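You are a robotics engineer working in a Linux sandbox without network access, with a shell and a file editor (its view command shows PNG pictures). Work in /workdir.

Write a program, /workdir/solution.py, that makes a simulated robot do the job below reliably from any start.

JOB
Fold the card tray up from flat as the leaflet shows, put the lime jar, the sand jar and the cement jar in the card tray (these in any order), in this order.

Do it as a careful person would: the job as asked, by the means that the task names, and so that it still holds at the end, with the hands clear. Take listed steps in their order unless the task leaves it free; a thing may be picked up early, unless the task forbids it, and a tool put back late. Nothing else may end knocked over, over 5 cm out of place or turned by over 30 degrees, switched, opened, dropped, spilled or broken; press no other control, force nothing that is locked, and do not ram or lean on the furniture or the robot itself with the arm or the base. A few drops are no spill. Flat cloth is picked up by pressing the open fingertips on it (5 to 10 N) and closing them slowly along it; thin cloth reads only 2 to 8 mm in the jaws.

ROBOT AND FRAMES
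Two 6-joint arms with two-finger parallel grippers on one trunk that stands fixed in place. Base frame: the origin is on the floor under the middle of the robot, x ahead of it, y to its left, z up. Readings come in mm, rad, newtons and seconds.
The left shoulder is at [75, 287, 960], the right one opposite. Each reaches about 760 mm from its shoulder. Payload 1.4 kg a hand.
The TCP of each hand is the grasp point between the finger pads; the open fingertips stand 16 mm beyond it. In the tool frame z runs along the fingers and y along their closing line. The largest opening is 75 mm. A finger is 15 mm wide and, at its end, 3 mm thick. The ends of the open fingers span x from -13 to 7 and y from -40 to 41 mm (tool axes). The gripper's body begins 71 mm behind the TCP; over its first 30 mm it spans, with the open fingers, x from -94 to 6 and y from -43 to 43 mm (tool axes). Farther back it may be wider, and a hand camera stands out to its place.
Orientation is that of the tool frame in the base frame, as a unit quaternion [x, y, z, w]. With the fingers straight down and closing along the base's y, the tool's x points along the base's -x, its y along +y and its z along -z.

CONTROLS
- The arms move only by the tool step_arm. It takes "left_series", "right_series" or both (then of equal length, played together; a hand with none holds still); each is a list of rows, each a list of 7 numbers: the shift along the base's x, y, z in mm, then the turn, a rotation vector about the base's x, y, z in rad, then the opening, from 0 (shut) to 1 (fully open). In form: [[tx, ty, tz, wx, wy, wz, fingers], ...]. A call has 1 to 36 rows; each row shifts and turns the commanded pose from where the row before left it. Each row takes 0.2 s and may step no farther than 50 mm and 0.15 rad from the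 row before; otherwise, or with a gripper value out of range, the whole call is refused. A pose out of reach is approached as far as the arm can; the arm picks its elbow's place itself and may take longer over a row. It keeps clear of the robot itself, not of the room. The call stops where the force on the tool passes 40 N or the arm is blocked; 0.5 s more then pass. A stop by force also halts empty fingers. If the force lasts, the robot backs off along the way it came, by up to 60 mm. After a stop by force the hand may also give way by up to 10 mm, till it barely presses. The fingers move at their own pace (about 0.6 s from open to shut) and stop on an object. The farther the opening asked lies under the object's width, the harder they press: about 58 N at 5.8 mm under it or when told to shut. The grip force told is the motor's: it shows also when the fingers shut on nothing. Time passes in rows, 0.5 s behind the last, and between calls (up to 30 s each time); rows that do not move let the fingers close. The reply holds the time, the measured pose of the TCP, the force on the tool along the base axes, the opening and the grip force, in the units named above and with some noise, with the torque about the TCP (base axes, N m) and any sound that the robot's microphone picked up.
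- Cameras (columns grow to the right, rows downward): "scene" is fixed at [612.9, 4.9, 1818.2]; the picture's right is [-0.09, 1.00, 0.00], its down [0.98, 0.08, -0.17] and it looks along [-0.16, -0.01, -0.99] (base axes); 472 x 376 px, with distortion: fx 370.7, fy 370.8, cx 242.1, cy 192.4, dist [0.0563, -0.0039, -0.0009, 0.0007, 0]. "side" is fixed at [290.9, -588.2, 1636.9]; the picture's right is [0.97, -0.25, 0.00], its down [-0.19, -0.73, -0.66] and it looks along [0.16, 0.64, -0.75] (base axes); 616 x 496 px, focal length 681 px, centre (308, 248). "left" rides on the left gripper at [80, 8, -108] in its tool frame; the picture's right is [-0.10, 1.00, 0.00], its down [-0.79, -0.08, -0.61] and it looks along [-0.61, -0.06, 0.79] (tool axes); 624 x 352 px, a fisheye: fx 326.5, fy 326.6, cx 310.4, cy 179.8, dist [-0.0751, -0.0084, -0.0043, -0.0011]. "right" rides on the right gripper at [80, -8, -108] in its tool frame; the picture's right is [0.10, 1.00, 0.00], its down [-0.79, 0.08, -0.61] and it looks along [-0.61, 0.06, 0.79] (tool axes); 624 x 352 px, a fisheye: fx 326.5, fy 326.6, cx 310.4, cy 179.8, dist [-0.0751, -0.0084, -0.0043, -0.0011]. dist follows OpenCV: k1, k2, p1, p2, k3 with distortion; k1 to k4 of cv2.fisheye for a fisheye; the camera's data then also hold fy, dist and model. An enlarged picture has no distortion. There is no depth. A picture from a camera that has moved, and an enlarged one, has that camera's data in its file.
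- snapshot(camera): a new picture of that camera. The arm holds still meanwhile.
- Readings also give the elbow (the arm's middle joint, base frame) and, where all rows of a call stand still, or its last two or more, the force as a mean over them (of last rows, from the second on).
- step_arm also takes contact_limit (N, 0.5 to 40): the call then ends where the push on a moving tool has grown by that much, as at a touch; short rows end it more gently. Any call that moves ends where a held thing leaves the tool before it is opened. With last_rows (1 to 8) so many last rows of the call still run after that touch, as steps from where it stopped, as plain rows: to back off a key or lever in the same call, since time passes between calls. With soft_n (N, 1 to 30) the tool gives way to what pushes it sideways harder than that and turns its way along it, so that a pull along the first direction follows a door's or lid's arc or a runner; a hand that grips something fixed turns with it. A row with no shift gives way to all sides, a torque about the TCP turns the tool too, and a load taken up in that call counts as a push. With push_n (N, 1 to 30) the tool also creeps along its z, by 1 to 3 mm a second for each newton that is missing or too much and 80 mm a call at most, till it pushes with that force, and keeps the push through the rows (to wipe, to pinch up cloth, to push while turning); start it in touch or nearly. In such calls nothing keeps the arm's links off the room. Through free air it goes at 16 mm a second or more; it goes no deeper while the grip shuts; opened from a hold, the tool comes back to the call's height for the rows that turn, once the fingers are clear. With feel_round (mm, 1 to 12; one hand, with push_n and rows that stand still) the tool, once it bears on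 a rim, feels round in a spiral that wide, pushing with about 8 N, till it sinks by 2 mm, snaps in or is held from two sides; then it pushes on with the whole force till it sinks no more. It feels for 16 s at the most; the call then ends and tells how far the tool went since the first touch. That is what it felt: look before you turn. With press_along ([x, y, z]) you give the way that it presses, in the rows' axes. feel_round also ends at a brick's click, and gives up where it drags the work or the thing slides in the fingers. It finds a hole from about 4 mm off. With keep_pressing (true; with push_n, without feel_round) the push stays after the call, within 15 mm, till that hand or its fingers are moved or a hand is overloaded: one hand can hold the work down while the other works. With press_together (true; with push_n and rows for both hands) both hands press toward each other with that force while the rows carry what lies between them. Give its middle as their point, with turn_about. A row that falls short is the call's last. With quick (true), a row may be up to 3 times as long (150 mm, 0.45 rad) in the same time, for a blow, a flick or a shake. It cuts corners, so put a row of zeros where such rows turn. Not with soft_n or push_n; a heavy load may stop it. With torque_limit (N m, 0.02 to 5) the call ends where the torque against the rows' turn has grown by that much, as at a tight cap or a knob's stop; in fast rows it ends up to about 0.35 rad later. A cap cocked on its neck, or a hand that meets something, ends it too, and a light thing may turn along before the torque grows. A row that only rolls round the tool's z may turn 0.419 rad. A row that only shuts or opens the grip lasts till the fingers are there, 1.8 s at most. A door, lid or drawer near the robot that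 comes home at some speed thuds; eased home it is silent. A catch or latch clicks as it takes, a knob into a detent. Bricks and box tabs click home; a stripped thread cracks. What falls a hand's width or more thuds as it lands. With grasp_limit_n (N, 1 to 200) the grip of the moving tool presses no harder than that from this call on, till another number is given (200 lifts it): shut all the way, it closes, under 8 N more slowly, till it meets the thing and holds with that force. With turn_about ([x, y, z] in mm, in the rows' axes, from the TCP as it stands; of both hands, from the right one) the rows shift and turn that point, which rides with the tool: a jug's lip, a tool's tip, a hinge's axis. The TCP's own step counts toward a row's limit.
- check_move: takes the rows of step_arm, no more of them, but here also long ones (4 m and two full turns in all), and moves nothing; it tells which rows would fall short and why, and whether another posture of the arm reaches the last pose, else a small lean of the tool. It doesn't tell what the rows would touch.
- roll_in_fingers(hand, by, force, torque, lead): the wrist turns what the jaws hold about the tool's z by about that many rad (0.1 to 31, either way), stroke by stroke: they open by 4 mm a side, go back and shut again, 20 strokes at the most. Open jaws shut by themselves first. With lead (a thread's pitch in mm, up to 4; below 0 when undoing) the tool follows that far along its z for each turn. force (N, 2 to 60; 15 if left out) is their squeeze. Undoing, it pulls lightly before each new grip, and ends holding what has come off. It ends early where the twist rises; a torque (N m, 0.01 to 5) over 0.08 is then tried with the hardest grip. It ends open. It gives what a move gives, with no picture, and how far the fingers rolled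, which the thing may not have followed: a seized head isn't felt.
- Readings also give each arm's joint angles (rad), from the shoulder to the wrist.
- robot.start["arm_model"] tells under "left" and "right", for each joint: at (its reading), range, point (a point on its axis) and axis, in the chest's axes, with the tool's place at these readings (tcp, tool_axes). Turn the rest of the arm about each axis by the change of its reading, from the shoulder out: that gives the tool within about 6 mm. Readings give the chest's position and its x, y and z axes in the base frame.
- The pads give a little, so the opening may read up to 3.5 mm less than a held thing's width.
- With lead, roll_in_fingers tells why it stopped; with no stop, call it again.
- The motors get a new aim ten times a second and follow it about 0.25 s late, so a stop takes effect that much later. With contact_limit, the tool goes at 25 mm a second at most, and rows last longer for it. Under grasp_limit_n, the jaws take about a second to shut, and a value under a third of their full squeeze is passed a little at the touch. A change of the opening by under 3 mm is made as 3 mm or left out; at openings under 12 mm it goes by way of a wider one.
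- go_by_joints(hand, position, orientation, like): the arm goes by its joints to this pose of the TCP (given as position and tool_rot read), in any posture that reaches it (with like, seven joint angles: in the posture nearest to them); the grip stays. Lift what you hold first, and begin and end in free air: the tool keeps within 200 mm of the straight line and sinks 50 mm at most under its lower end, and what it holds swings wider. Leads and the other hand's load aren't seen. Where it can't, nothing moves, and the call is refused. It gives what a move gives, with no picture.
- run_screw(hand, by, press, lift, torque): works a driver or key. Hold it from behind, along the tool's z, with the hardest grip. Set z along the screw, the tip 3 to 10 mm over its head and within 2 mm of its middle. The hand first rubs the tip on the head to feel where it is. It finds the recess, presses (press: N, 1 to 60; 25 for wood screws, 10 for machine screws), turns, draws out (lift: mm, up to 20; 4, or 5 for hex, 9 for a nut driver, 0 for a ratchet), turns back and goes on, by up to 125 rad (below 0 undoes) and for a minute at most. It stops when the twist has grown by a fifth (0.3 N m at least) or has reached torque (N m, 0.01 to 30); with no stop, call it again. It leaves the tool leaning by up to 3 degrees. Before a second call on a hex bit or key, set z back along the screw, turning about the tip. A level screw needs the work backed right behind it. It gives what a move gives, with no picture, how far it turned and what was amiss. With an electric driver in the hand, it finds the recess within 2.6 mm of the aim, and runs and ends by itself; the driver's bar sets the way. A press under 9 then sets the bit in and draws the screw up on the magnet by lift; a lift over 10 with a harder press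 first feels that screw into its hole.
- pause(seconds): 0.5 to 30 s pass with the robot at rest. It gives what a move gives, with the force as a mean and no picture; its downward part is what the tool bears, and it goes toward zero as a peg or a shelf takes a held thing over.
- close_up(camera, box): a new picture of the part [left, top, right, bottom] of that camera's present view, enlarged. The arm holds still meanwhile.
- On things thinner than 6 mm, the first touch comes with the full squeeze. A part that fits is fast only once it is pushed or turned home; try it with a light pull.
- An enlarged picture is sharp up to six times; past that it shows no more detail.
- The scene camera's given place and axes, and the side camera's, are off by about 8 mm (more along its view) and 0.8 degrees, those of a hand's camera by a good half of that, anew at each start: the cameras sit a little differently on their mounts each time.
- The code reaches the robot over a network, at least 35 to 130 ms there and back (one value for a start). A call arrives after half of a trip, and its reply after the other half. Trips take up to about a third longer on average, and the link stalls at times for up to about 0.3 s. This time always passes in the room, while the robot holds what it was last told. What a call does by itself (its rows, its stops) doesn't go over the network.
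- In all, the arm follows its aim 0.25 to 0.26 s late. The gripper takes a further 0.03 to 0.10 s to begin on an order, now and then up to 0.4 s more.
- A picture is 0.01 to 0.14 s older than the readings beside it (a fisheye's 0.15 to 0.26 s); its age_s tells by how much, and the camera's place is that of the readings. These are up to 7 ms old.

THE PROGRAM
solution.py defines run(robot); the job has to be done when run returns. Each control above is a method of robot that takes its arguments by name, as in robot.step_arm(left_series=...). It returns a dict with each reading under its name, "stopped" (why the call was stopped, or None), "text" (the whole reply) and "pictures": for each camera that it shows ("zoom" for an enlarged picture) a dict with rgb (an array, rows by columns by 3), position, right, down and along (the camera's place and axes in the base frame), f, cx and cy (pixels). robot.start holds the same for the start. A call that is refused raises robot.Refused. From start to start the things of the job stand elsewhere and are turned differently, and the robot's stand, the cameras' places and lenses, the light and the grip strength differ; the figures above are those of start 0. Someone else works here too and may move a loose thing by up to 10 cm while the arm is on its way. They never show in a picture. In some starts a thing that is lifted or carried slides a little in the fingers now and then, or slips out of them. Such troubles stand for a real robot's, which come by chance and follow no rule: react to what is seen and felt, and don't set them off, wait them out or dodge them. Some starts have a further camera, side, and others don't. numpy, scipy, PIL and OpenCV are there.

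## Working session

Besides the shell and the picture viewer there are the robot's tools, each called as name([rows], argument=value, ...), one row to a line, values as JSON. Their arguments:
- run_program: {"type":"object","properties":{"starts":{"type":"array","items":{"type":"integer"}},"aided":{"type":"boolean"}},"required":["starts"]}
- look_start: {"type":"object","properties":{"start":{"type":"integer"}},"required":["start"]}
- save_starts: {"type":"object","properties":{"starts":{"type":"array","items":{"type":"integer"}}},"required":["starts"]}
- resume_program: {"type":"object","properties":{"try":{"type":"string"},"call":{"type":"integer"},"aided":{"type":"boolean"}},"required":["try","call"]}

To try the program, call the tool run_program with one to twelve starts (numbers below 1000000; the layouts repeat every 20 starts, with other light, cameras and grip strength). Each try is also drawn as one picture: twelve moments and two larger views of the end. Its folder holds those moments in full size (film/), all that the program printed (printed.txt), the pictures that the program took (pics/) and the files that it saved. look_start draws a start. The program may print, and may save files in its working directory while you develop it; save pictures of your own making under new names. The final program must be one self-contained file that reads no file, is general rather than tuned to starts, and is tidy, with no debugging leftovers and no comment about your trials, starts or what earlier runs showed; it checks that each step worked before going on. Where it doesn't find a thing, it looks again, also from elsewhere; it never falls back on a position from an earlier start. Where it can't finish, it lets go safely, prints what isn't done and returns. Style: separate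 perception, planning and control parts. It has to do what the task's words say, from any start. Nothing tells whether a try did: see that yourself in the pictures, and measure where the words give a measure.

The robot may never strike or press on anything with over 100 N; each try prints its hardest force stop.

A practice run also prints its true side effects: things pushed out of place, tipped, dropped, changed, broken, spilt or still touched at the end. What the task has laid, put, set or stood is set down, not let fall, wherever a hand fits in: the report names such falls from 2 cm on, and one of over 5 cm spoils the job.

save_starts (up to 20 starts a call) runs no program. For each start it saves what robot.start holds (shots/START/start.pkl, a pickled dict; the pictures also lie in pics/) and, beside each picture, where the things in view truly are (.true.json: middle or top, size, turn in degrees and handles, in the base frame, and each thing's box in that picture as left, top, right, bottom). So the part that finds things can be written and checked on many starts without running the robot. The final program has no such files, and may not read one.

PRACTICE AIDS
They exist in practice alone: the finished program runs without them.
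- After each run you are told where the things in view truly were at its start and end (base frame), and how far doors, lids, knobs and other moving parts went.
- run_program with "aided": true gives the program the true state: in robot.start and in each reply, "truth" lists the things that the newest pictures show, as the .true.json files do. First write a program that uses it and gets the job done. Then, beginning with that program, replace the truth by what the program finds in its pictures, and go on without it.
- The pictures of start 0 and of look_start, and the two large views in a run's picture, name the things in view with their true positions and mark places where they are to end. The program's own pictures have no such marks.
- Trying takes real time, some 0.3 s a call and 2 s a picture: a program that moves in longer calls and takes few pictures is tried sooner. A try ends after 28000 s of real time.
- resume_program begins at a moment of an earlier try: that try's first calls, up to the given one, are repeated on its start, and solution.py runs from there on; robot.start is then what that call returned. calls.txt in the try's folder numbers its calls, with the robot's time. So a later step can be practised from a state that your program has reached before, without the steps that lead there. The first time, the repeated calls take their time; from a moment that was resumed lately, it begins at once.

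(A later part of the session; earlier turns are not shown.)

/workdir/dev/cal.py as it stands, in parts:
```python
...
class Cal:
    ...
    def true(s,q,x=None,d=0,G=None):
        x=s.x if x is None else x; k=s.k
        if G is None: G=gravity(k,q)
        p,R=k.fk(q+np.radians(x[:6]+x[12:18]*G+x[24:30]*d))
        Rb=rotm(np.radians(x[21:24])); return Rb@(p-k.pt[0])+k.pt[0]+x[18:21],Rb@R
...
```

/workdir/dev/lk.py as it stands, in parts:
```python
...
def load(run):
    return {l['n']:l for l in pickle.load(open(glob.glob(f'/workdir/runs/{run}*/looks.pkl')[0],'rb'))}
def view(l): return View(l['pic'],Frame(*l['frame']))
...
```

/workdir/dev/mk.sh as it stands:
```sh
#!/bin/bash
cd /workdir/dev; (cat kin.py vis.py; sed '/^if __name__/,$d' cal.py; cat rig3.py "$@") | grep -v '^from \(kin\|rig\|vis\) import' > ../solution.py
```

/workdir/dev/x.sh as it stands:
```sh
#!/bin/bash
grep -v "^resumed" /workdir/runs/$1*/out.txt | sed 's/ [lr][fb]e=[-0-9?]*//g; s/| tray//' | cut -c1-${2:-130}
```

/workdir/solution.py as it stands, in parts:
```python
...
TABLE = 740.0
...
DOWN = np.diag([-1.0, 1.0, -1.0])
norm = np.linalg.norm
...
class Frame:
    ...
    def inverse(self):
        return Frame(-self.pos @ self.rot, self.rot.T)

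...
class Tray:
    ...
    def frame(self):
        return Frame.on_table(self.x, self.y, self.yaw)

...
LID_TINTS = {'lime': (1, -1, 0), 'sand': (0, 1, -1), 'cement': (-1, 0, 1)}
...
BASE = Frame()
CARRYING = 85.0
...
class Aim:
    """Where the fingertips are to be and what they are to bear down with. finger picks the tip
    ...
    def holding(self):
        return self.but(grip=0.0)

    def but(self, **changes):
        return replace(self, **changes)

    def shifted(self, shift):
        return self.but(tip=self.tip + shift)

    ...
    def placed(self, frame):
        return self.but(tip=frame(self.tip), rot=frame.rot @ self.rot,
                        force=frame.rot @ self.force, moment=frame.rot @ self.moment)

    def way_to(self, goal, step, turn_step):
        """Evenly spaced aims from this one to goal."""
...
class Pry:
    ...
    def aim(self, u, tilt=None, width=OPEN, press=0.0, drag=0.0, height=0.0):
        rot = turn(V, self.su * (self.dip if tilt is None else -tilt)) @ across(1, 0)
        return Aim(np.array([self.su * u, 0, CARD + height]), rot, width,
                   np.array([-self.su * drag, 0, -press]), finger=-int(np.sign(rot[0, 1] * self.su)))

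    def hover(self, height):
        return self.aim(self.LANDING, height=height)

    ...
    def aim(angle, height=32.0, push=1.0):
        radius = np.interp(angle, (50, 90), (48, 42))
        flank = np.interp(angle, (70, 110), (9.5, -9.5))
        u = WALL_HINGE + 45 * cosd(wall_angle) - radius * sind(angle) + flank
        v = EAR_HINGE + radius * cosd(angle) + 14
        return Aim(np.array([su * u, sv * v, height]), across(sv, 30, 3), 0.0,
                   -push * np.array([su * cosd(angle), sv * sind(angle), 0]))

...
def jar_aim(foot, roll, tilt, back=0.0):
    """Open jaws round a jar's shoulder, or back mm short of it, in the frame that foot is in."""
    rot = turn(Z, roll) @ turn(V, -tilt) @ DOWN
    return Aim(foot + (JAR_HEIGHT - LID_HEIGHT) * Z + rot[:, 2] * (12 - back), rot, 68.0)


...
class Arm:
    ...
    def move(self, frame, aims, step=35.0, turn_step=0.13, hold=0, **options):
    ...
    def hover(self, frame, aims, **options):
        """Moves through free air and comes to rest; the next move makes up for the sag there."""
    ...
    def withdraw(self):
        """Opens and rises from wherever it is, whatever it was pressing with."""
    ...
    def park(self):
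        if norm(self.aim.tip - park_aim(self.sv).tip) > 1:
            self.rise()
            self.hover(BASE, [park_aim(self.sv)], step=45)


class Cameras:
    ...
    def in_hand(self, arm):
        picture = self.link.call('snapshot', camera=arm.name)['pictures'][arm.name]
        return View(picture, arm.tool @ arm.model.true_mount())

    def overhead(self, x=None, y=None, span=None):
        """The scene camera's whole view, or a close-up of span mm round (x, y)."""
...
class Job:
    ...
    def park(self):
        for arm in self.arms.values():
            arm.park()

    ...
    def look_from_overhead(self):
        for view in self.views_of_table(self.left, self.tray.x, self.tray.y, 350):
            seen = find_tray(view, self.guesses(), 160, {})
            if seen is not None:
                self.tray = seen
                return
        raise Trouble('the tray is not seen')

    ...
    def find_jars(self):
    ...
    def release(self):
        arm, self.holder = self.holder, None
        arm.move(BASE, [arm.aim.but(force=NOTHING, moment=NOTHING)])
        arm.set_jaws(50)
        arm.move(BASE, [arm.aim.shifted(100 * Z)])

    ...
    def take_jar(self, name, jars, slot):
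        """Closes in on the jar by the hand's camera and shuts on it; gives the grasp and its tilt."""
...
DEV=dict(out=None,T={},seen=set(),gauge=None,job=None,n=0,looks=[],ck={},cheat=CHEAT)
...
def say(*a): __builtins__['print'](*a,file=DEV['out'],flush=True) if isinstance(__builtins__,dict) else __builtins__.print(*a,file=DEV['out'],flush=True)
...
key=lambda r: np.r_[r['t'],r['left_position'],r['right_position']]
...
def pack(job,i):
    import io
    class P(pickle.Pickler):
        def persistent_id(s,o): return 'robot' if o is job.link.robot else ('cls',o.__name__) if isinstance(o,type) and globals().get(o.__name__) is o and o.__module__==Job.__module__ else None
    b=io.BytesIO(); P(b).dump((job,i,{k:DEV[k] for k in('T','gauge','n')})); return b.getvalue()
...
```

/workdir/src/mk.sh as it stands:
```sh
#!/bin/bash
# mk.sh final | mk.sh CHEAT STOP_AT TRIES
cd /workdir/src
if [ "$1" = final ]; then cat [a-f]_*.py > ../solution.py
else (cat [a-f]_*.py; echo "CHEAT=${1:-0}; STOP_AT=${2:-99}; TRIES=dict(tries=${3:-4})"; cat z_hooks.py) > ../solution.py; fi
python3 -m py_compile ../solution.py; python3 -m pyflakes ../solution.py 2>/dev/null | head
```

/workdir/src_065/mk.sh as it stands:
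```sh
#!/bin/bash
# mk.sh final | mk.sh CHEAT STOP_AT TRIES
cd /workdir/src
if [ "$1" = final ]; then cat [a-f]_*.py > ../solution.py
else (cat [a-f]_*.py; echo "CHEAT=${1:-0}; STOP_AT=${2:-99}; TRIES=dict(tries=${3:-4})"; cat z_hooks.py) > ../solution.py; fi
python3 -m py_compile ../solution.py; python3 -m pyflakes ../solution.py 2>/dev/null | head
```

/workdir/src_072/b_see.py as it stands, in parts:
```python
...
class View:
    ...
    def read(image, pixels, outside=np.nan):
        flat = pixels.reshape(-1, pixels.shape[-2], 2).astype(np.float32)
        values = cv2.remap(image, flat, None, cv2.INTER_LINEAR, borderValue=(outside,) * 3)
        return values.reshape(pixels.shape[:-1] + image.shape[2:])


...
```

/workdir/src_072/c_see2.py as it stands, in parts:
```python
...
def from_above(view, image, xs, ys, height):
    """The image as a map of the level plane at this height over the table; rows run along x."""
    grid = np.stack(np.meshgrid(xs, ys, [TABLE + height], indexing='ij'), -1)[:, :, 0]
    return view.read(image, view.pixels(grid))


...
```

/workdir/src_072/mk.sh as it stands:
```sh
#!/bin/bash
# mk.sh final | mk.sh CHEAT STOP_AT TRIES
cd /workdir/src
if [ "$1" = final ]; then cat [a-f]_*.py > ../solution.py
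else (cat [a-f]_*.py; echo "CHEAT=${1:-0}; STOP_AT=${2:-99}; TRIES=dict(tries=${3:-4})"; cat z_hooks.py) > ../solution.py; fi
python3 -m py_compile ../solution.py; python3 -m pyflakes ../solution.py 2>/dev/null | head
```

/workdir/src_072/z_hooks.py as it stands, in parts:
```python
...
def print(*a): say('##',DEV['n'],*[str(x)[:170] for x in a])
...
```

resume_program(try="074_start110", call=177, aided=true)

```text
start 110: the program ran to its end; ended at 362 s after 68 calls; force stops 1, the hardest at 40 N; side effects: none; picture: runs/075_start110/film.png
truly, at the start (base frame, mm): card tray middle [315.0, 130.0, 741.0], turned -90.0 degrees; lime jar middle [517.0, -206.0, 777.0], turned 109.0 degrees; card tray inside top [319.0, 130.0, 743.0], turned -90.0 degrees; sand jar middle [439.0, -232.0, 777.0], turned 109.0 degrees; cement jar middle [362.0, -258.0, 777.0], turned 109.0 degrees; jar tray middle [439.0, -232.0, 745.0], turned 109.0 degrees; card tray right inner wall middle [315.0, -72.0, 741.0], turned to 0.0 degrees (shut 90.0, open 0.0); card tray front wall middle [219.0, 130.0, 741.0], turned to 0.0 degrees (shut 90.0, open 0.0); card tray back wall middle [411.0, 130.0, 741.0], turned to 0.0 degrees (shut 90.0, open 0.0); card tray right wall top middle [315.0, -40.0, 741.0], turned to 0.0 degrees (shut 90.0, open 0.0); card tray right outer wall middle [315.0, -8.0, 741.0], turned to 0.0 degrees (shut 90.0, open 0.0); card tray left outer wall middle [315.0, 268.0, 741.0], turned to 0.0 degrees (shut 90.0, open 0.0); card tray right front ear middle [221.0, -5.0, 741.0], turned to 0.0 degrees (shut 90.0, open 0.0); card tray right back ear middle [409.0, -5.0, 741.0], turned to 0.0 degrees (shut 90.0, open 0.0); card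 tray left front ear middle [221.0, 265.0, 741.0], turned to 0.0 degrees (shut 90.0, open 0.0); card tray left back ear middle [409.0, 265.0, 741.0], turned to 0.0 degrees (shut 90.0, open 0.0)
truly, at the end (base frame, mm): card tray middle [395.0, 170.0, 742.0], turned -88.0 degrees; lime jar middle [517.0, -206.0, 777.0], turned 109.0 degrees; card tray inside top [399.0, 170.0, 743.0], turned -88.0 degrees; sand jar middle [439.0, -232.0, 777.0], turned 109.0 degrees; cement jar middle [362.0, -258.0, 777.0], turned 109.0 degrees; card tray left inner wall middle [387.0, 371.0, 742.0], turned to -0.1 degrees (shut 90.0, open 0.0); card tray left wall top middle [388.0, 339.0, 742.0], turned to -0.1 degrees (shut 90.0, open 0.0); card tray left back ear middle [469.0, 306.0, 768.0], turned to -20.4 degrees (shut 90.0, open 0.0); card tray left outer wall middle [390.0, 307.0, 742.0], turned to 0.1 degrees (shut 90.0, open 0.0); card tray left front ear middle [314.0, 301.0, 768.0], turned to 0.2 degrees (shut 90.0, open 0.0); card tray back wall middle [464.0, 172.0, 771.0], turned to 85.1 degrees (shut 90.0, open 0.0); card tray front wall middle [320.0, 166.0, 769.0], turned to 71.4 degrees (shut 90.0, open 0.0); card tray leaflet middle [623.0, 267.0, 873.0], turned -82.0 degrees; jar tray middle [439.0, -232.0, 745.0], turned 109.0 degrees; card tray right back ear middle [480.0, 40.0, 768.0], turned to -20.4 degrees (shut 90.0, open 0.0); card tray right front ear middle [326.0, 32.0, 768.0], turned to 0.1 degrees (shut 90.0, open 0.0)
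truly, parts that move: card tray right inner wall turns from 90 (shut) to 0 (open) degrees: 0 at the start, -0.1 to 0 on the way, -0.1 at the end; card tray front wall turns from 90 (shut) to 0 (open) degrees: 0 at the start, 0 to 128.3 on the way, 71.4 at the end; card tray back wall turns from 90 (shut) to 0 (open) degrees: 0 at the start, 0 to 153.8 on the way, 85.1 at the end; card tray right wall top turns from 90 (shut) to 0 (open) degrees: 0 at the start, -0.1 to 0 on the way, -0.1 at the end; card tray right outer wall turns from 90 (shut) to 0 (open) degrees: 0 at the start, 0 to 0.7 on the way, 0.1 at the end; card tray left outer wall turns from 90 (shut) to 0 (open) degrees: 0 at the start, 0 to 0.7 on the way, 0.1 at the end; card tray right front ear turns from 90 (shut) to 0 (open) degrees: 0 at the start, 0 to 0.2 on the way, 0.1 at the end; card tray right back ear turns from 90 (shut) to 0 (open) degrees: 0 at the start, -47.1 to 0 on the way, -20.4 at the end
```

resume_program(try="074_start116", call=169, aided=true)

```text
start 116: the program ran to its end; ended at 364 s after 66 calls; force stops 0; side effects: none; picture: runs/076_start116/film.png
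truly, at the start (base frame, mm): card tray middle [415.0, 130.0, 741.0], turned -90.0 degrees; lime jar middle [417.0, -229.0, 777.0], turned -79.0 degrees; card tray inside top [419.0, 130.0, 743.0], turned -90.0 degrees; sand jar middle [498.0, -213.0, 777.0], turned -79.0 degrees; cement jar middle [579.0, -198.0, 777.0], turned -79.0 degrees; card tray front wall middle [319.0, 130.0, 741.0], turned to 0.0 degrees (shut 90.0, open 0.0); card tray right front ear middle [321.0, -5.0, 741.0], turned to 0.0 degrees (shut 90.0, open 0.0); card tray right outer wall middle [415.0, -8.0, 741.0], turned to 0.0 degrees (shut 90.0, open 0.0); card tray left front ear middle [321.0, 265.0, 741.0], turned to 0.0 degrees (shut 90.0, open 0.0); card tray right wall top middle [415.0, -40.0, 741.0], turned to 0.0 degrees (shut 90.0, open 0.0); card tray left outer wall middle [415.0, 268.0, 741.0], turned to 0.0 degrees (shut 90.0, open 0.0); card tray back wall middle [511.0, 130.0, 741.0], turned to 0.0 degrees (shut 90.0, open 0.0); card tray right inner wall middle [415.0, -72.0, 741.0], turned to 0.0 degrees (shut 90.0, open 0.0); card tray left wall top middle [415.0, 300.0, 741.0], turned to 0.0 degrees (shut 90.0, open 0.0); card tray right back ear middle [509.0, -5.0, 741.0], turned to 0.0 degrees (shut 90.0, open 0.0); card tray left inner wall middle [415.0, 332.0, 741.0], turned to 0.0 degrees (shut 90.0, open 0.0)
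truly, at the end (base frame, mm): card tray middle [393.0, 171.0, 741.0], turned -89.0 degrees; lime jar middle [417.0, -229.0, 777.0], turned -79.0 degrees; card tray inside top [397.0, 171.0, 743.0], turned -89.0 degrees; sand jar middle [498.0, -213.0, 777.0], turned -79.0 degrees; cement jar middle [579.0, -198.0, 777.0], turned -79.0 degrees; card tray left inner wall middle [391.0, 373.0, 742.0], turned to -0.0 degrees (shut 90.0, open 0.0); card tray left wall top middle [391.0, 341.0, 742.0], turned to -0.0 degrees (shut 90.0, open 0.0); card tray left back ear middle [470.0, 305.0, 768.0], turned to -19.2 degrees (shut 90.0, open 0.0); card tray left outer wall middle [392.0, 309.0, 742.0], turned to 0.0 degrees (shut 90.0, open 0.0); card tray left front ear middle [318.0, 305.0, 768.0], turned to -0.1 degrees (shut 90.0, open 0.0); card tray back wall middle [462.0, 172.0, 771.0], turned to 85.1 degrees (shut 90.0, open 0.0); card tray front wall middle [319.0, 170.0, 770.0], turned to 74.7 degrees (shut 90.0, open 0.0); card tray right back ear middle [473.0, 39.0, 768.0], turned to -19.2 degrees (shut 90.0, open 0.0); card tray right front ear middle [320.0, 36.0, 768.0], turned to -0.1 degrees (shut 90.0, open 0.0); card tray right outer wall middle [394.0, 34.0, 742.0], turned to 0.0 degrees (shut 90.0, open 0.0); card tray leaflet middle [758.0, 227.0, 873.0], turned -86.0 degrees
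truly, parts that move: card tray front wall turns from 90 (shut) to 0 (open) degrees: 0 at the start, 0 to 133.5 on the way, 74.7 at the end; card tray right front ear turns from 90 (shut) to 0 (open) degrees: 0 at the start, -0.1 to 0.1 on the way, -0.1 at the end; card tray right outer wall turns from 90 (shut) to 0 (open) degrees: 0 at the start, 0 to 0.9 on the way, 0 at the end; card tray left front ear turns from 90 (shut) to 0 (open) degrees: 0 at the start, -0.1 to 0.2 on the way, -0.1 at the end; card tray right wall top turns from 90 (shut) to 0 (open) degrees: 0 at the start, -0.1 to 0 on the way, 0 at the end; card tray left outer wall turns from 90 (shut) to 0 (open) degrees: 0 at the start, 0 to 0.9 on the way, 0 at the end; card tray back wall turns from 90 (shut) to 0 (open) degrees: 0 at the start, 0 to 153.1 on the way, 85.1 at the end; card tray right inner wall turns from 90 (shut) to 0 (open) degrees: 0 at the start, -0.1 to 0 on the way, -0 at the end
```

```bash
cd /workdir && for r in 075 076; do bash dev/x.sh $r 120 | grep "STOP\|gather\|^L\|^#" | sed 's/ B=[0-9?]*//g' | cut -c1-90; done
```

```text
L 180 [404,162,0] | err [-2.4 -1.1 -0.4]
L 192 [403,163,0] F=12 | err [-1.3  0.6 -0.2] F=13
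L 204 [402,162,0] F=24 | err [-2.1  0.3 -0.2] F=26
L 217 [401,162,0] F=35 | err [-1.3  0.2 -0.2] F=37
 . 221 gather_wall l [-70,0,6] d[-8,0,3] F[5,1,-9] w16.3/3  [-5,0,-1,0] F=70
 . 222 gather_wall l [-74,0,6] d[-3,0,3] F[2,0,-10] w2.6/27  [-7,-1,-1,0] F=85
 . 223 gather_wall l [-68,-2,11] d[-2,-2,7] F[5,-1,-11] w2.6/28  [-2,-1,0,2] F=110
 . 224 gather_wall l [-68,-2,7] d[-1,-2,3] F[0,0,-8] w2.2/27  [-1,-1,0,0] F=82
 . 225 gather_wall l [-77,1,8] d[3,1,1] F[-1,1,1] w55.9/0  [4,0,0,0] F=59
 . 226 gather_wall l [-78,1,78] d[2,1,0] F[0,0,4] w55.9/0  [4,0,0,0] F=59
L 230 [404,162,0] F=59 | err [-1.1  0.7 -0.3] F=59
L 245 [394,166,1] F=71 | err [-1.4 -0.9  0.5] F=71
L 172 [401,166,0] | err [-1.8  1.2 -0.4]
L 183 [399,167,1] F=11 | err [-0.3  2.6 -0.1] F=12
L 195 [397,167,1] F=25 | err [-0.7  2.1 -0.2] F=26
L 208 [396,166,1] F=35 | err [ 0.3  1.5 -0.2] F=37
  ! STOP 212 stopped in row 13 (left hand): the held thing left the tool; the commanded po
 . 212 gather_wall l [-69,1,5] d[-7,1,2] F[0,0,0] w17.9/3  [-5,-1,0,0] F=70
 . 213 gather_wall l [-74,0,5] d[-3,0,2] F[0,0,-1] w2.3/32  [-8,-1,0,0] F=86
 . 214 gather_wall l [-72,0,10] d[-7,0,7] F[5,0,-10] w2.7/34  [-7,-2,0,3] F=111
 . 215 gather_wall l [-72,1,5] d[-5,1,1] F[0,3,-7] w2.3/32  [-7,-1,0,0] F=83
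 . 216 gather_wall l [-81,2,6] d[0,2,-2] F[-2,0,2] w56.2/0  [-3,-1,0,0] F=60
 . 217 gather_wall l [-80,1,76] d[0,1,-1] F[-1,-1,2] w56.2/0  [-3,-1,0,0] F=60
L 220 [391,167,1] F=59 | err [-1.2  2.4  0.1] F=60
L 235 [392,167,0] F=75 | err [ 0.3  0.2 -0.5] F=75
```

```bash
cd /workdir && ls runs/074_start118/pics | grep png | tail -42 | head -12 | tr '\n' ' '; python3 - <<'E'
import cv2,glob,numpy as np
fs=sorted(glob.glob('/workdir/runs/074_start118/pics/*.png'))
print(len(fs))
sc=[f for f in fs if 'zoom' in f][-1]; r=[f for f in fs if 'right' in f][-3:]
ims=[cv2.imread(f) for f in [sc]+r]; print(sc,r,[i.shape for i in ims])
a=ims[0]; a=cv2.resize(a,(624,int(a.shape[0]*624/a.shape[1])))[:352]
cv2.imwrite('/workdir/pics/m.png',np.vstack([np.hstack([a,ims[1]]),np.hstack(ims[2:])]))
E
python3 -c "
import json,glob
f=sorted(glob.glob('/workdir/shots/0/pics/*scene.true.json'))[0]
for t in json.load(open(f)) if isinstance(json.load(open(f)),list) else json.load(open(f))['things']:
    if 'jar' in t['name']: print(t)
"
```

```text
309_right.png 321_right.png 362_right.png 370_left.png 379_left.png 388_left.png 401_left.png 426_zoom.png 427_scene.png 432_right.png 435_right.png 441_left.png 93
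/workdir/runs/074_start118/pics/575_zoom.png ['/workdir/runs/074_start118/pics/579_right.png', '/workdir/runs/074_start118/pics/584_right.png', '/workdir/runs/074_start118/pics/590_right.png'] [(376, 472, 3), (352, 624, 3), (352, 624, 3), (352, 624, 3)]
{'name': 'lime jar', 'centre': [477.0, -167.0, 777.0], 'size': [45.0, 45.0, 66.0], 'yaw': -102.0, 'tilt': 0, 'foot_top_z': [744.0, 810.0], 'box': [173, 188, 192, 208]}
{'name': 'sand jar', 'centre': [557.0, -183.0, 777.0], 'size': [45.0, 45.0, 66.0], 'yaw': -102.0, 'tilt': 0, 'foot_top_z': [744.0, 810.0], 'box': [164, 217, 184, 234]}
{'name': 'cement jar', 'centre': [637.0, -199.0, 777.0], 'size': [45.0, 45.0, 66.0], 'yaw': -102.0, 'tilt': 0, 'foot_top_z': [744.0, 810.0], 'box': [154, 247, 175, 264]}
```

View /workdir/pics/m.png

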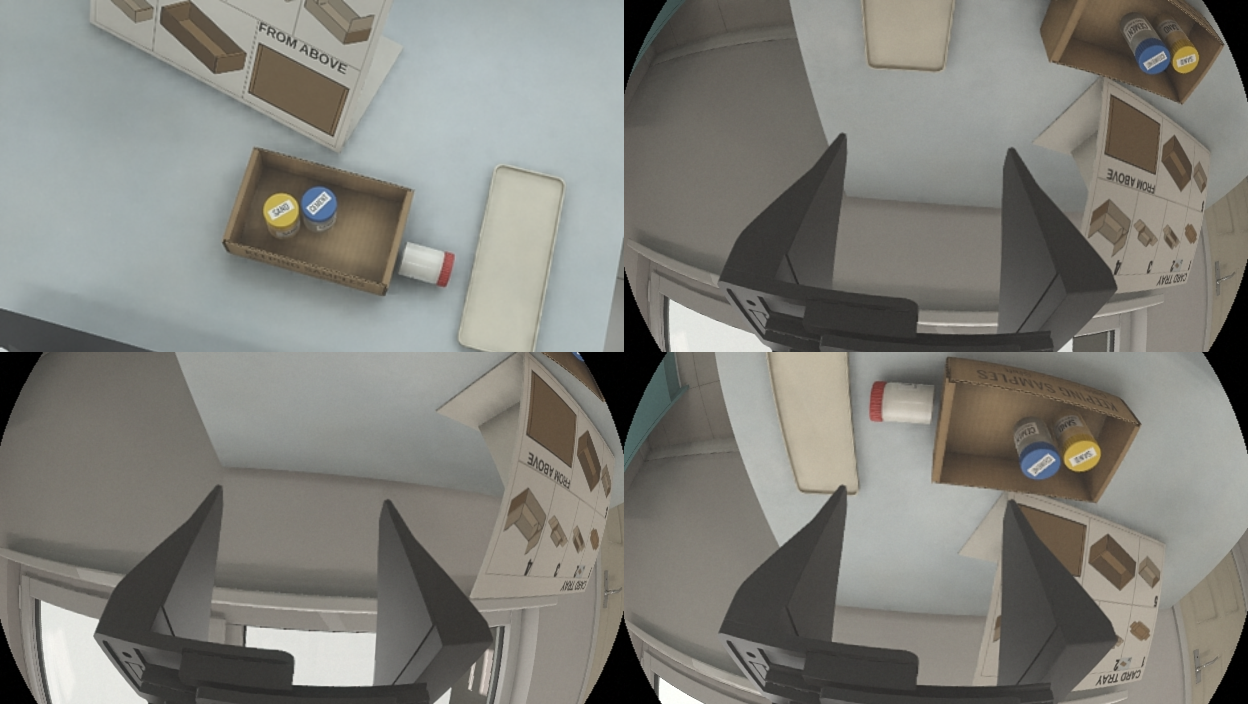

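```bash
cd /workdir && cat > dev/exp_drop.py <<'E'
def drop(job,name,jars,slot,share):
    arm=job.right; grasp,tilt=job.take_jar(name,jars,slot)
    put=jar_aim(slot,90,tilt).holding.placed(job.tray.frame).shifted(CARRYING*Z)
    arm.move(BASE,[grasp.shifted(CARRYING*Z)],step=15)
    way=arm.aim.way_to(put,25,.13); k=max(1,int(share*len(way)))
    arm.move(BASE,way[:k]+[a.but(grip=60.) for a in way[k:k+3]],step=26,turn_step=.14,hold=2)
    arm.withdraw(); arm.park()
def EXP(job):
    DEV['i']=8; job.release(); job.park(); job.look_from_overhead(); jars=job.find_jars()
    order=sorted(jars,key=lambda n:norm(job.tray.frame.inverse()(jars[n])))
    for name,slot,share in zip(order,[(-6,50,3),(16,0,3),(-6,-50,3)],SHARES):
        drop(job,name,jars,np.array(slot,float),share); del jars[name]
    data=[]
    def keep(v): data.append(dict(pic=DEV['pic'],frame=(v.frame.pos,v.frame.rot),tray=vars(job.tray),T={n:dict(DEV['T'][n+' jar'],centre=DEV['gauge'](DEV['T'][n+' jar']['centre'])) for n in LID_TINTS}))
    job.look_from_overhead(); keep(job.cameras.overhead()); keep(job.cameras.overhead(430,-30,260))
    for n in LID_TINTS:
        t=DEV['T'][n+' jar']; say('T',n,t['centre'],t['yaw'],t['tilt']); keep(job.cameras.overhead(*t['centre'][:2],110))
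    for n in LID_TINTS:
        c=DEV['T'][n+' jar']['centre']
        job.right.hover(BASE,[Aim(np.array([c[0]+30,c[1],TABLE+130]),DOWN,75.)]); keep(job.cameras.in_hand(job.right))
    job.park(); pickle.dump(data,open('jars.pkl','wb'))
    say('CK',DEV['n']); DEV['ck'][DEV['n']]=(key(job.link.readings),pack(job,8))
E
bash src/mk.sh 0 99 4; (echo "SHARES=(.62,.35,.55)"; cat dev/exp_drop.py) >> solution.py
```

```text
(no output)
```

resume_program(try="074_start108", call=366, aided=true)

```text
start 108: the program ran to its end; ended at 710 s after 67 calls; force stops 2, the hardest at 40 N; side effects: jar lime was dropped, not set down; jar sand was dropped, not set down; jar cement was dropped, not set down; lime jar was let fall 8 cm into its place; sand jar was let fall 9 cm into its place; cement jar was let fall 8 cm into its place; picture: runs/077_start108/film.png
truly, at the start (base frame, mm): card tray middle [365.0, 180.0, 741.0], turned -90.0 degrees; lime jar middle [323.0, -140.0, 777.0], turned -90.0 degrees; card tray inside top [369.0, 180.0, 743.0], turned -90.0 degrees; sand jar middle [405.0, -140.0, 777.0], turned -90.0 degrees; cement jar middle [487.0, -140.0, 777.0], turned -90.0 degrees; card tray front wall middle [269.0, 180.0, 741.0], turned to 0.0 degrees (shut 90.0, open 0.0); jar tray middle [405.0, -140.0, 745.0], turned -90.0 degrees; card tray back wall middle [461.0, 180.0, 741.0], turned to 0.0 degrees (shut 90.0, open 0.0); card tray right inner wall middle [365.0, -22.0, 741.0], turned to 0.0 degrees (shut 90.0, open 0.0); card tray right outer wall middle [365.0, 43.0, 741.0], turned to 0.0 degrees (shut 90.0, open 0.0); card tray left outer wall middle [365.0, 318.0, 741.0], turned to 0.0 degrees (shut 90.0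, open 0.0); card tray right wall top middle [365.0, 10.0, 741.0], turned to 0.0 degrees (shut 90.0, open 0.0); card tray right front ear middle [271.0, 45.0, 741.0], turned to 0.0 degrees (shut 90.0, open 0.0); card tray left front ear middle [271.0, 315.0, 741.0], turned to 0.0 degrees (shut 90.0, open 0.0); card tray right back ear middle [459.0, 46.0, 741.0], turned to 0.0 degrees (shut 90.0, open 0.0); card tray left back ear middle [459.0, 315.0, 741.0], turned to 0.0 degrees (shut 90.0, open 0.0)
truly, at the end (base frame, mm): card tray middle [393.0, 79.0, 741.0], turned -89.0 degrees; lime jar middle [349.0, -66.0, 777.0], turned -67.0 degrees; card tray inside top [397.0, 79.0, 743.0], turned -89.0 degrees; sand jar middle [387.0, 68.0, 765.0], turned 5.0 degrees; cement jar middle [439.0, -58.0, 773.0], turned -78.0 degrees; card tray left wall top middle [391.0, 184.0, 800.0], turned to 79.8 degrees (shut 90.0, open 0.0); card tray left front ear middle [354.0, 183.0, 769.0], turned to 89.6 degrees (shut 90.0, open 0.0); card tray left outer wall middle [391.0, 187.0, 771.0], turned to 89.6 degrees (shut 90.0, open 0.0); card tray left inner wall middle [391.0, 180.0, 772.0], turned to 99.4 degrees (shut 90.0, open 0.0); jar tray middle [405.0, -140.0, 745.0], turned -90.0 degrees; card tray left back ear middle [428.0, 184.0, 770.0], turned to 89.6 degrees (shut 90.0, open 0.0)
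truly, parts that move: card tray front wall turns from 90 (shut) to 0 (open) degrees: 0 at the start, 0 to 133.3 on the way, 90.5 at the end; card tray back wall turns from 90 (shut) to 0 (open) degrees: 0 at the start, 0 to 154.7 on the way, 89.3 at the end; card tray right inner wall turns from 90 (shut) to 0 (open) degrees: 0 at the start, -0.1 to 93.8 on the way, 93.1 at the end; card tray right outer wall turns from 90 (shut) to 0 (open) degrees: 0 at the start, 0 to 91.4 on the way, 89.5 at the end; card tray left outer wall turns from 90 (shut) to 0 (open) degrees: 0 at the start, 0 to 90.4 on the way, 89.6 at the end; card tray right wall top turns from 90 (shut) to 0 (open) degrees: 0 at the start, -0.1 to 98.8 on the way, 86.1 at the end; card tray right front ear turns from 90 (shut) to 0 (open) degrees: 0 at the start, -0.1 to 148 on the way, 89.6 at the end; card tray left front ear turns from 90 (shut) to 0 (open) degrees: 0 at the start, -0.1 to 143 on the way, 89.6 at the end
```

resume_program(try="074_start113", call=387, aided=true)

```text
start 113: the program ran to its end; ended at 759 s after 70 calls; force stops 1, the hardest at 40 N; side effects: jar lime was dropped, not set down; jar sand was dropped, not set down; lime jar was let fall 8 cm into its place; sand jar was let fall 7 cm into its place; picture: runs/078_start113/film.png
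truly, at the start (base frame, mm): card tray middle [415.0, 230.0, 741.0], turned -90.0 degrees; lime jar middle [426.0, -168.0, 777.0], turned -72.0 degrees; card tray inside top [419.0, 230.0, 743.0], turned -90.0 degrees; sand jar middle [504.0, -142.0, 777.0], turned -71.0 degrees; cement jar middle [582.0, -116.0, 777.0], turned -71.0 degrees; card tray right front ear middle [321.0, 95.0, 741.0], turned to 0.0 degrees (shut 90.0, open 0.0); card tray front wall middle [319.0, 230.0, 741.0], turned to 0.0 degrees (shut 90.0, open 0.0); jar tray middle [504.0, -142.0, 745.0], turned -72.0 degrees; card tray right inner wall middle [415.0, 28.0, 741.0], turned to 0.0 degrees (shut 90.0, open 0.0); card tray right outer wall middle [415.0, 92.0, 741.0], turned to 0.0 degrees (shut 90.0, open 0.0); card tray right wall top middle [415.0, 60.0, 741.0], turned to 0.0 degrees (shut 90.0, open 0.0); card tray left front ear middle [321.0, 365.0, 741.0], turned to 0.0 degrees (shut 90.0, open 0.0); card tray right back ear middle [509.0, 95.0, 741.0], turned to 0.0 degrees (shut 90.0, open 0.0); card tray back wall middle [511.0, 230.0, 741.0], turned to 0.0 degrees (shut 90.0, open 0.0); card tray left outer wall middle [415.0, 368.0, 741.0], turned to 0.0 degrees (shut 90.0, open 0.0); card tray left wall top middle [415.0, 400.0, 741.0], turned to 0.0 degrees (shut 90.0, open 0.0)
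truly, at the end (base frame, mm): card tray middle [381.0, 73.0, 741.0], turned -89.0 degrees; lime jar middle [401.0, -2.0, 776.0], turned -44.0 degrees; card tray inside top [385.0, 73.0, 743.0], turned -89.0 degrees; sand jar middle [469.0, -51.0, 773.0], turned -75.0 degrees; cement jar middle [409.0, -96.0, 762.0], turned -60.0 degrees; card tray left wall top middle [380.0, 179.0, 800.0], turned to 82.9 degrees (shut 90.0, open 0.0); card tray left front ear middle [343.0, 178.0, 769.0], turned to 89.6 degrees (shut 90.0, open 0.0); card tray left outer wall middle [380.0, 182.0, 771.0], turned to 89.6 degrees (shut 90.0, open 0.0); card tray left inner wall middle [380.0, 175.0, 772.0], turned to 96.3 degrees (shut 90.0, open 0.0); card tray left back ear middle [417.0, 179.0, 770.0], turned to 89.6 degrees (shut 90.0, open 0.0); jar tray middle [504.0, -143.0, 745.0], turned -71.0 degrees; card tray right wall top middle [383.0, -32.0, 800.0], turned to 80.1 degrees (shut 90.0, open 0.0)
truly, parts that move: card tray right front ear turns from 90 (shut) to 0 (open) degrees: 0 at the start, 0 to 147.5 on the way, 89.6 at the end; card tray front wall turns from 90 (shut) to 0 (open) degrees: 0 at the start, 0 to 125.6 on the way, 90.2 at the end; card tray right inner wall turns from 90 (shut) to 0 (open) degrees: 0 at the start, -0.1 to 100.3 on the way, 99.1 at the end; card tray right outer wall turns from 90 (shut) to 0 (open) degrees: 0 at the start, 0 to 91.3 on the way, 89.6 at the end; card tray right wall top turns from 90 (shut) to 0 (open) degrees: 0 at the start, -0.1 to 80.1 on the way, 80.1 at the end; card tray left front ear turns from 90 (shut) to 0 (open) degrees: 0 at the start, 0 to 144 on the way, 89.6 at the end; card tray right back ear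 turns from 90 (shut) to 0 (open) degrees: 0 at the start, -43.1 to 146.2 on the way, 89.6 at the end; card tray back wall turns from 90 (shut) to 0 (open) degrees: 0 at the start, 0 to 152.8 on the way, 89.3 at the end
```

```bash
cd /workdir && grep -h "^T\|CK\|CRASH\|Error" runs/07[78]*/out.txt; cat > dev/jshow.py <<'E'
import pickle,glob,sys,cv2,numpy as np
ims=[]
for r in sys.argv[1:]:
    d=pickle.load(open(glob.glob(f'/workdir/runs/{r}*/jars.pkl')[0],'rb'))
    for k in (1,5,6,7):
        a=np.asarray(d[k]['pic']['rgb'])[...,::-1]; a=cv2.resize(a,(416,int(a.shape[0]*416/a.shape[1])))[:330]
        ims.append(cv2.copyMakeBorder(a,0,330-len(a),0,0,0))
cv2.imwrite('/workdir/pics/m.png',np.vstack([np.hstack(ims[k:k+4]) for k in range(0,len(ims),4)]))
E
python3 dev/jshow.py 077 078
```

```text
T lime [349.0, -66.0, 777.0] -67.0 17
T sand [387.0, 68.0, 765.0] 5.0 89
T cement [439.0, -58.0, 773.0] -78.0 0
CK 433
T lime [401.0, -2.0, 776.0] -44.0 0
T sand [469.0, -51.0, 773.0] -75.0 0
T cement [409.0, -96.0, 762.0] -60.0 89
CK 457
```

View /workdir/pics/m.png

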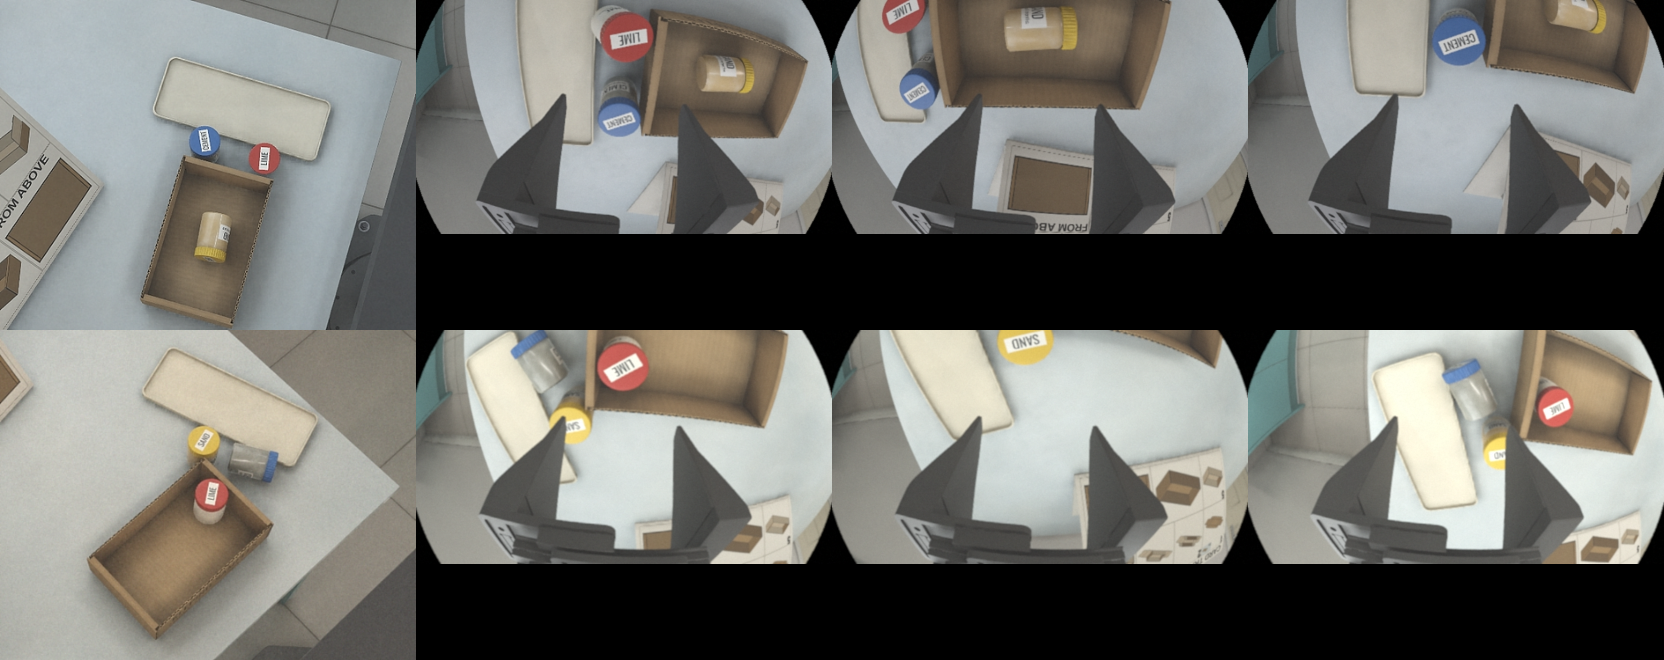

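```bash
cd /workdir && cat > dev/t34.py <<'E'
exec(open('/workdir/dev/lk.py').read().split("if __name__")[0])
ims=[]
for r,ks in(('077',(0,3,6)),('078',(0,4,7))):
    d=pickle.load(open(glob.glob(f'/workdir/runs/{r}*/jars.pkl')[0],'rb'))
    for k in ks:
        v=view(d[k]); xs,ys=np.arange(280,520,1.),np.arange(-160,160,1.)
        m=[]
        for n in LID_TINTS:
            tint=np.log(v.rgb+8)@np.float32(LID_TINTS[n]); e=np.nan_to_num(from_above(v,tint-np.median(tint),xs,ys,24)); m.append(e)
        print(r,k,[round(float(cv2.GaussianBlur(e,(0,0),3).max()),2) for e in m])
        ims.append(np.clip(np.dstack(m[::-1])*200,0,255).astype(np.uint8))
cv2.imwrite('/workdir/pics/m.png',np.vstack([np.hstack(ims[:3]),np.hstack(ims[3:])]))
E
python3 dev/t34.py
```

```text
077 0 [0.67, 0.64, 0.57]
077 3 [0.56, 0.58, 0.28]
077 6 [0.64, 0.65, 0.5]
078 0 [0.6, 0.57, 0.49]
078 4 [0.62, 0.59, 0.65]
078 7 [0.71, 0.63, 0.6]
```

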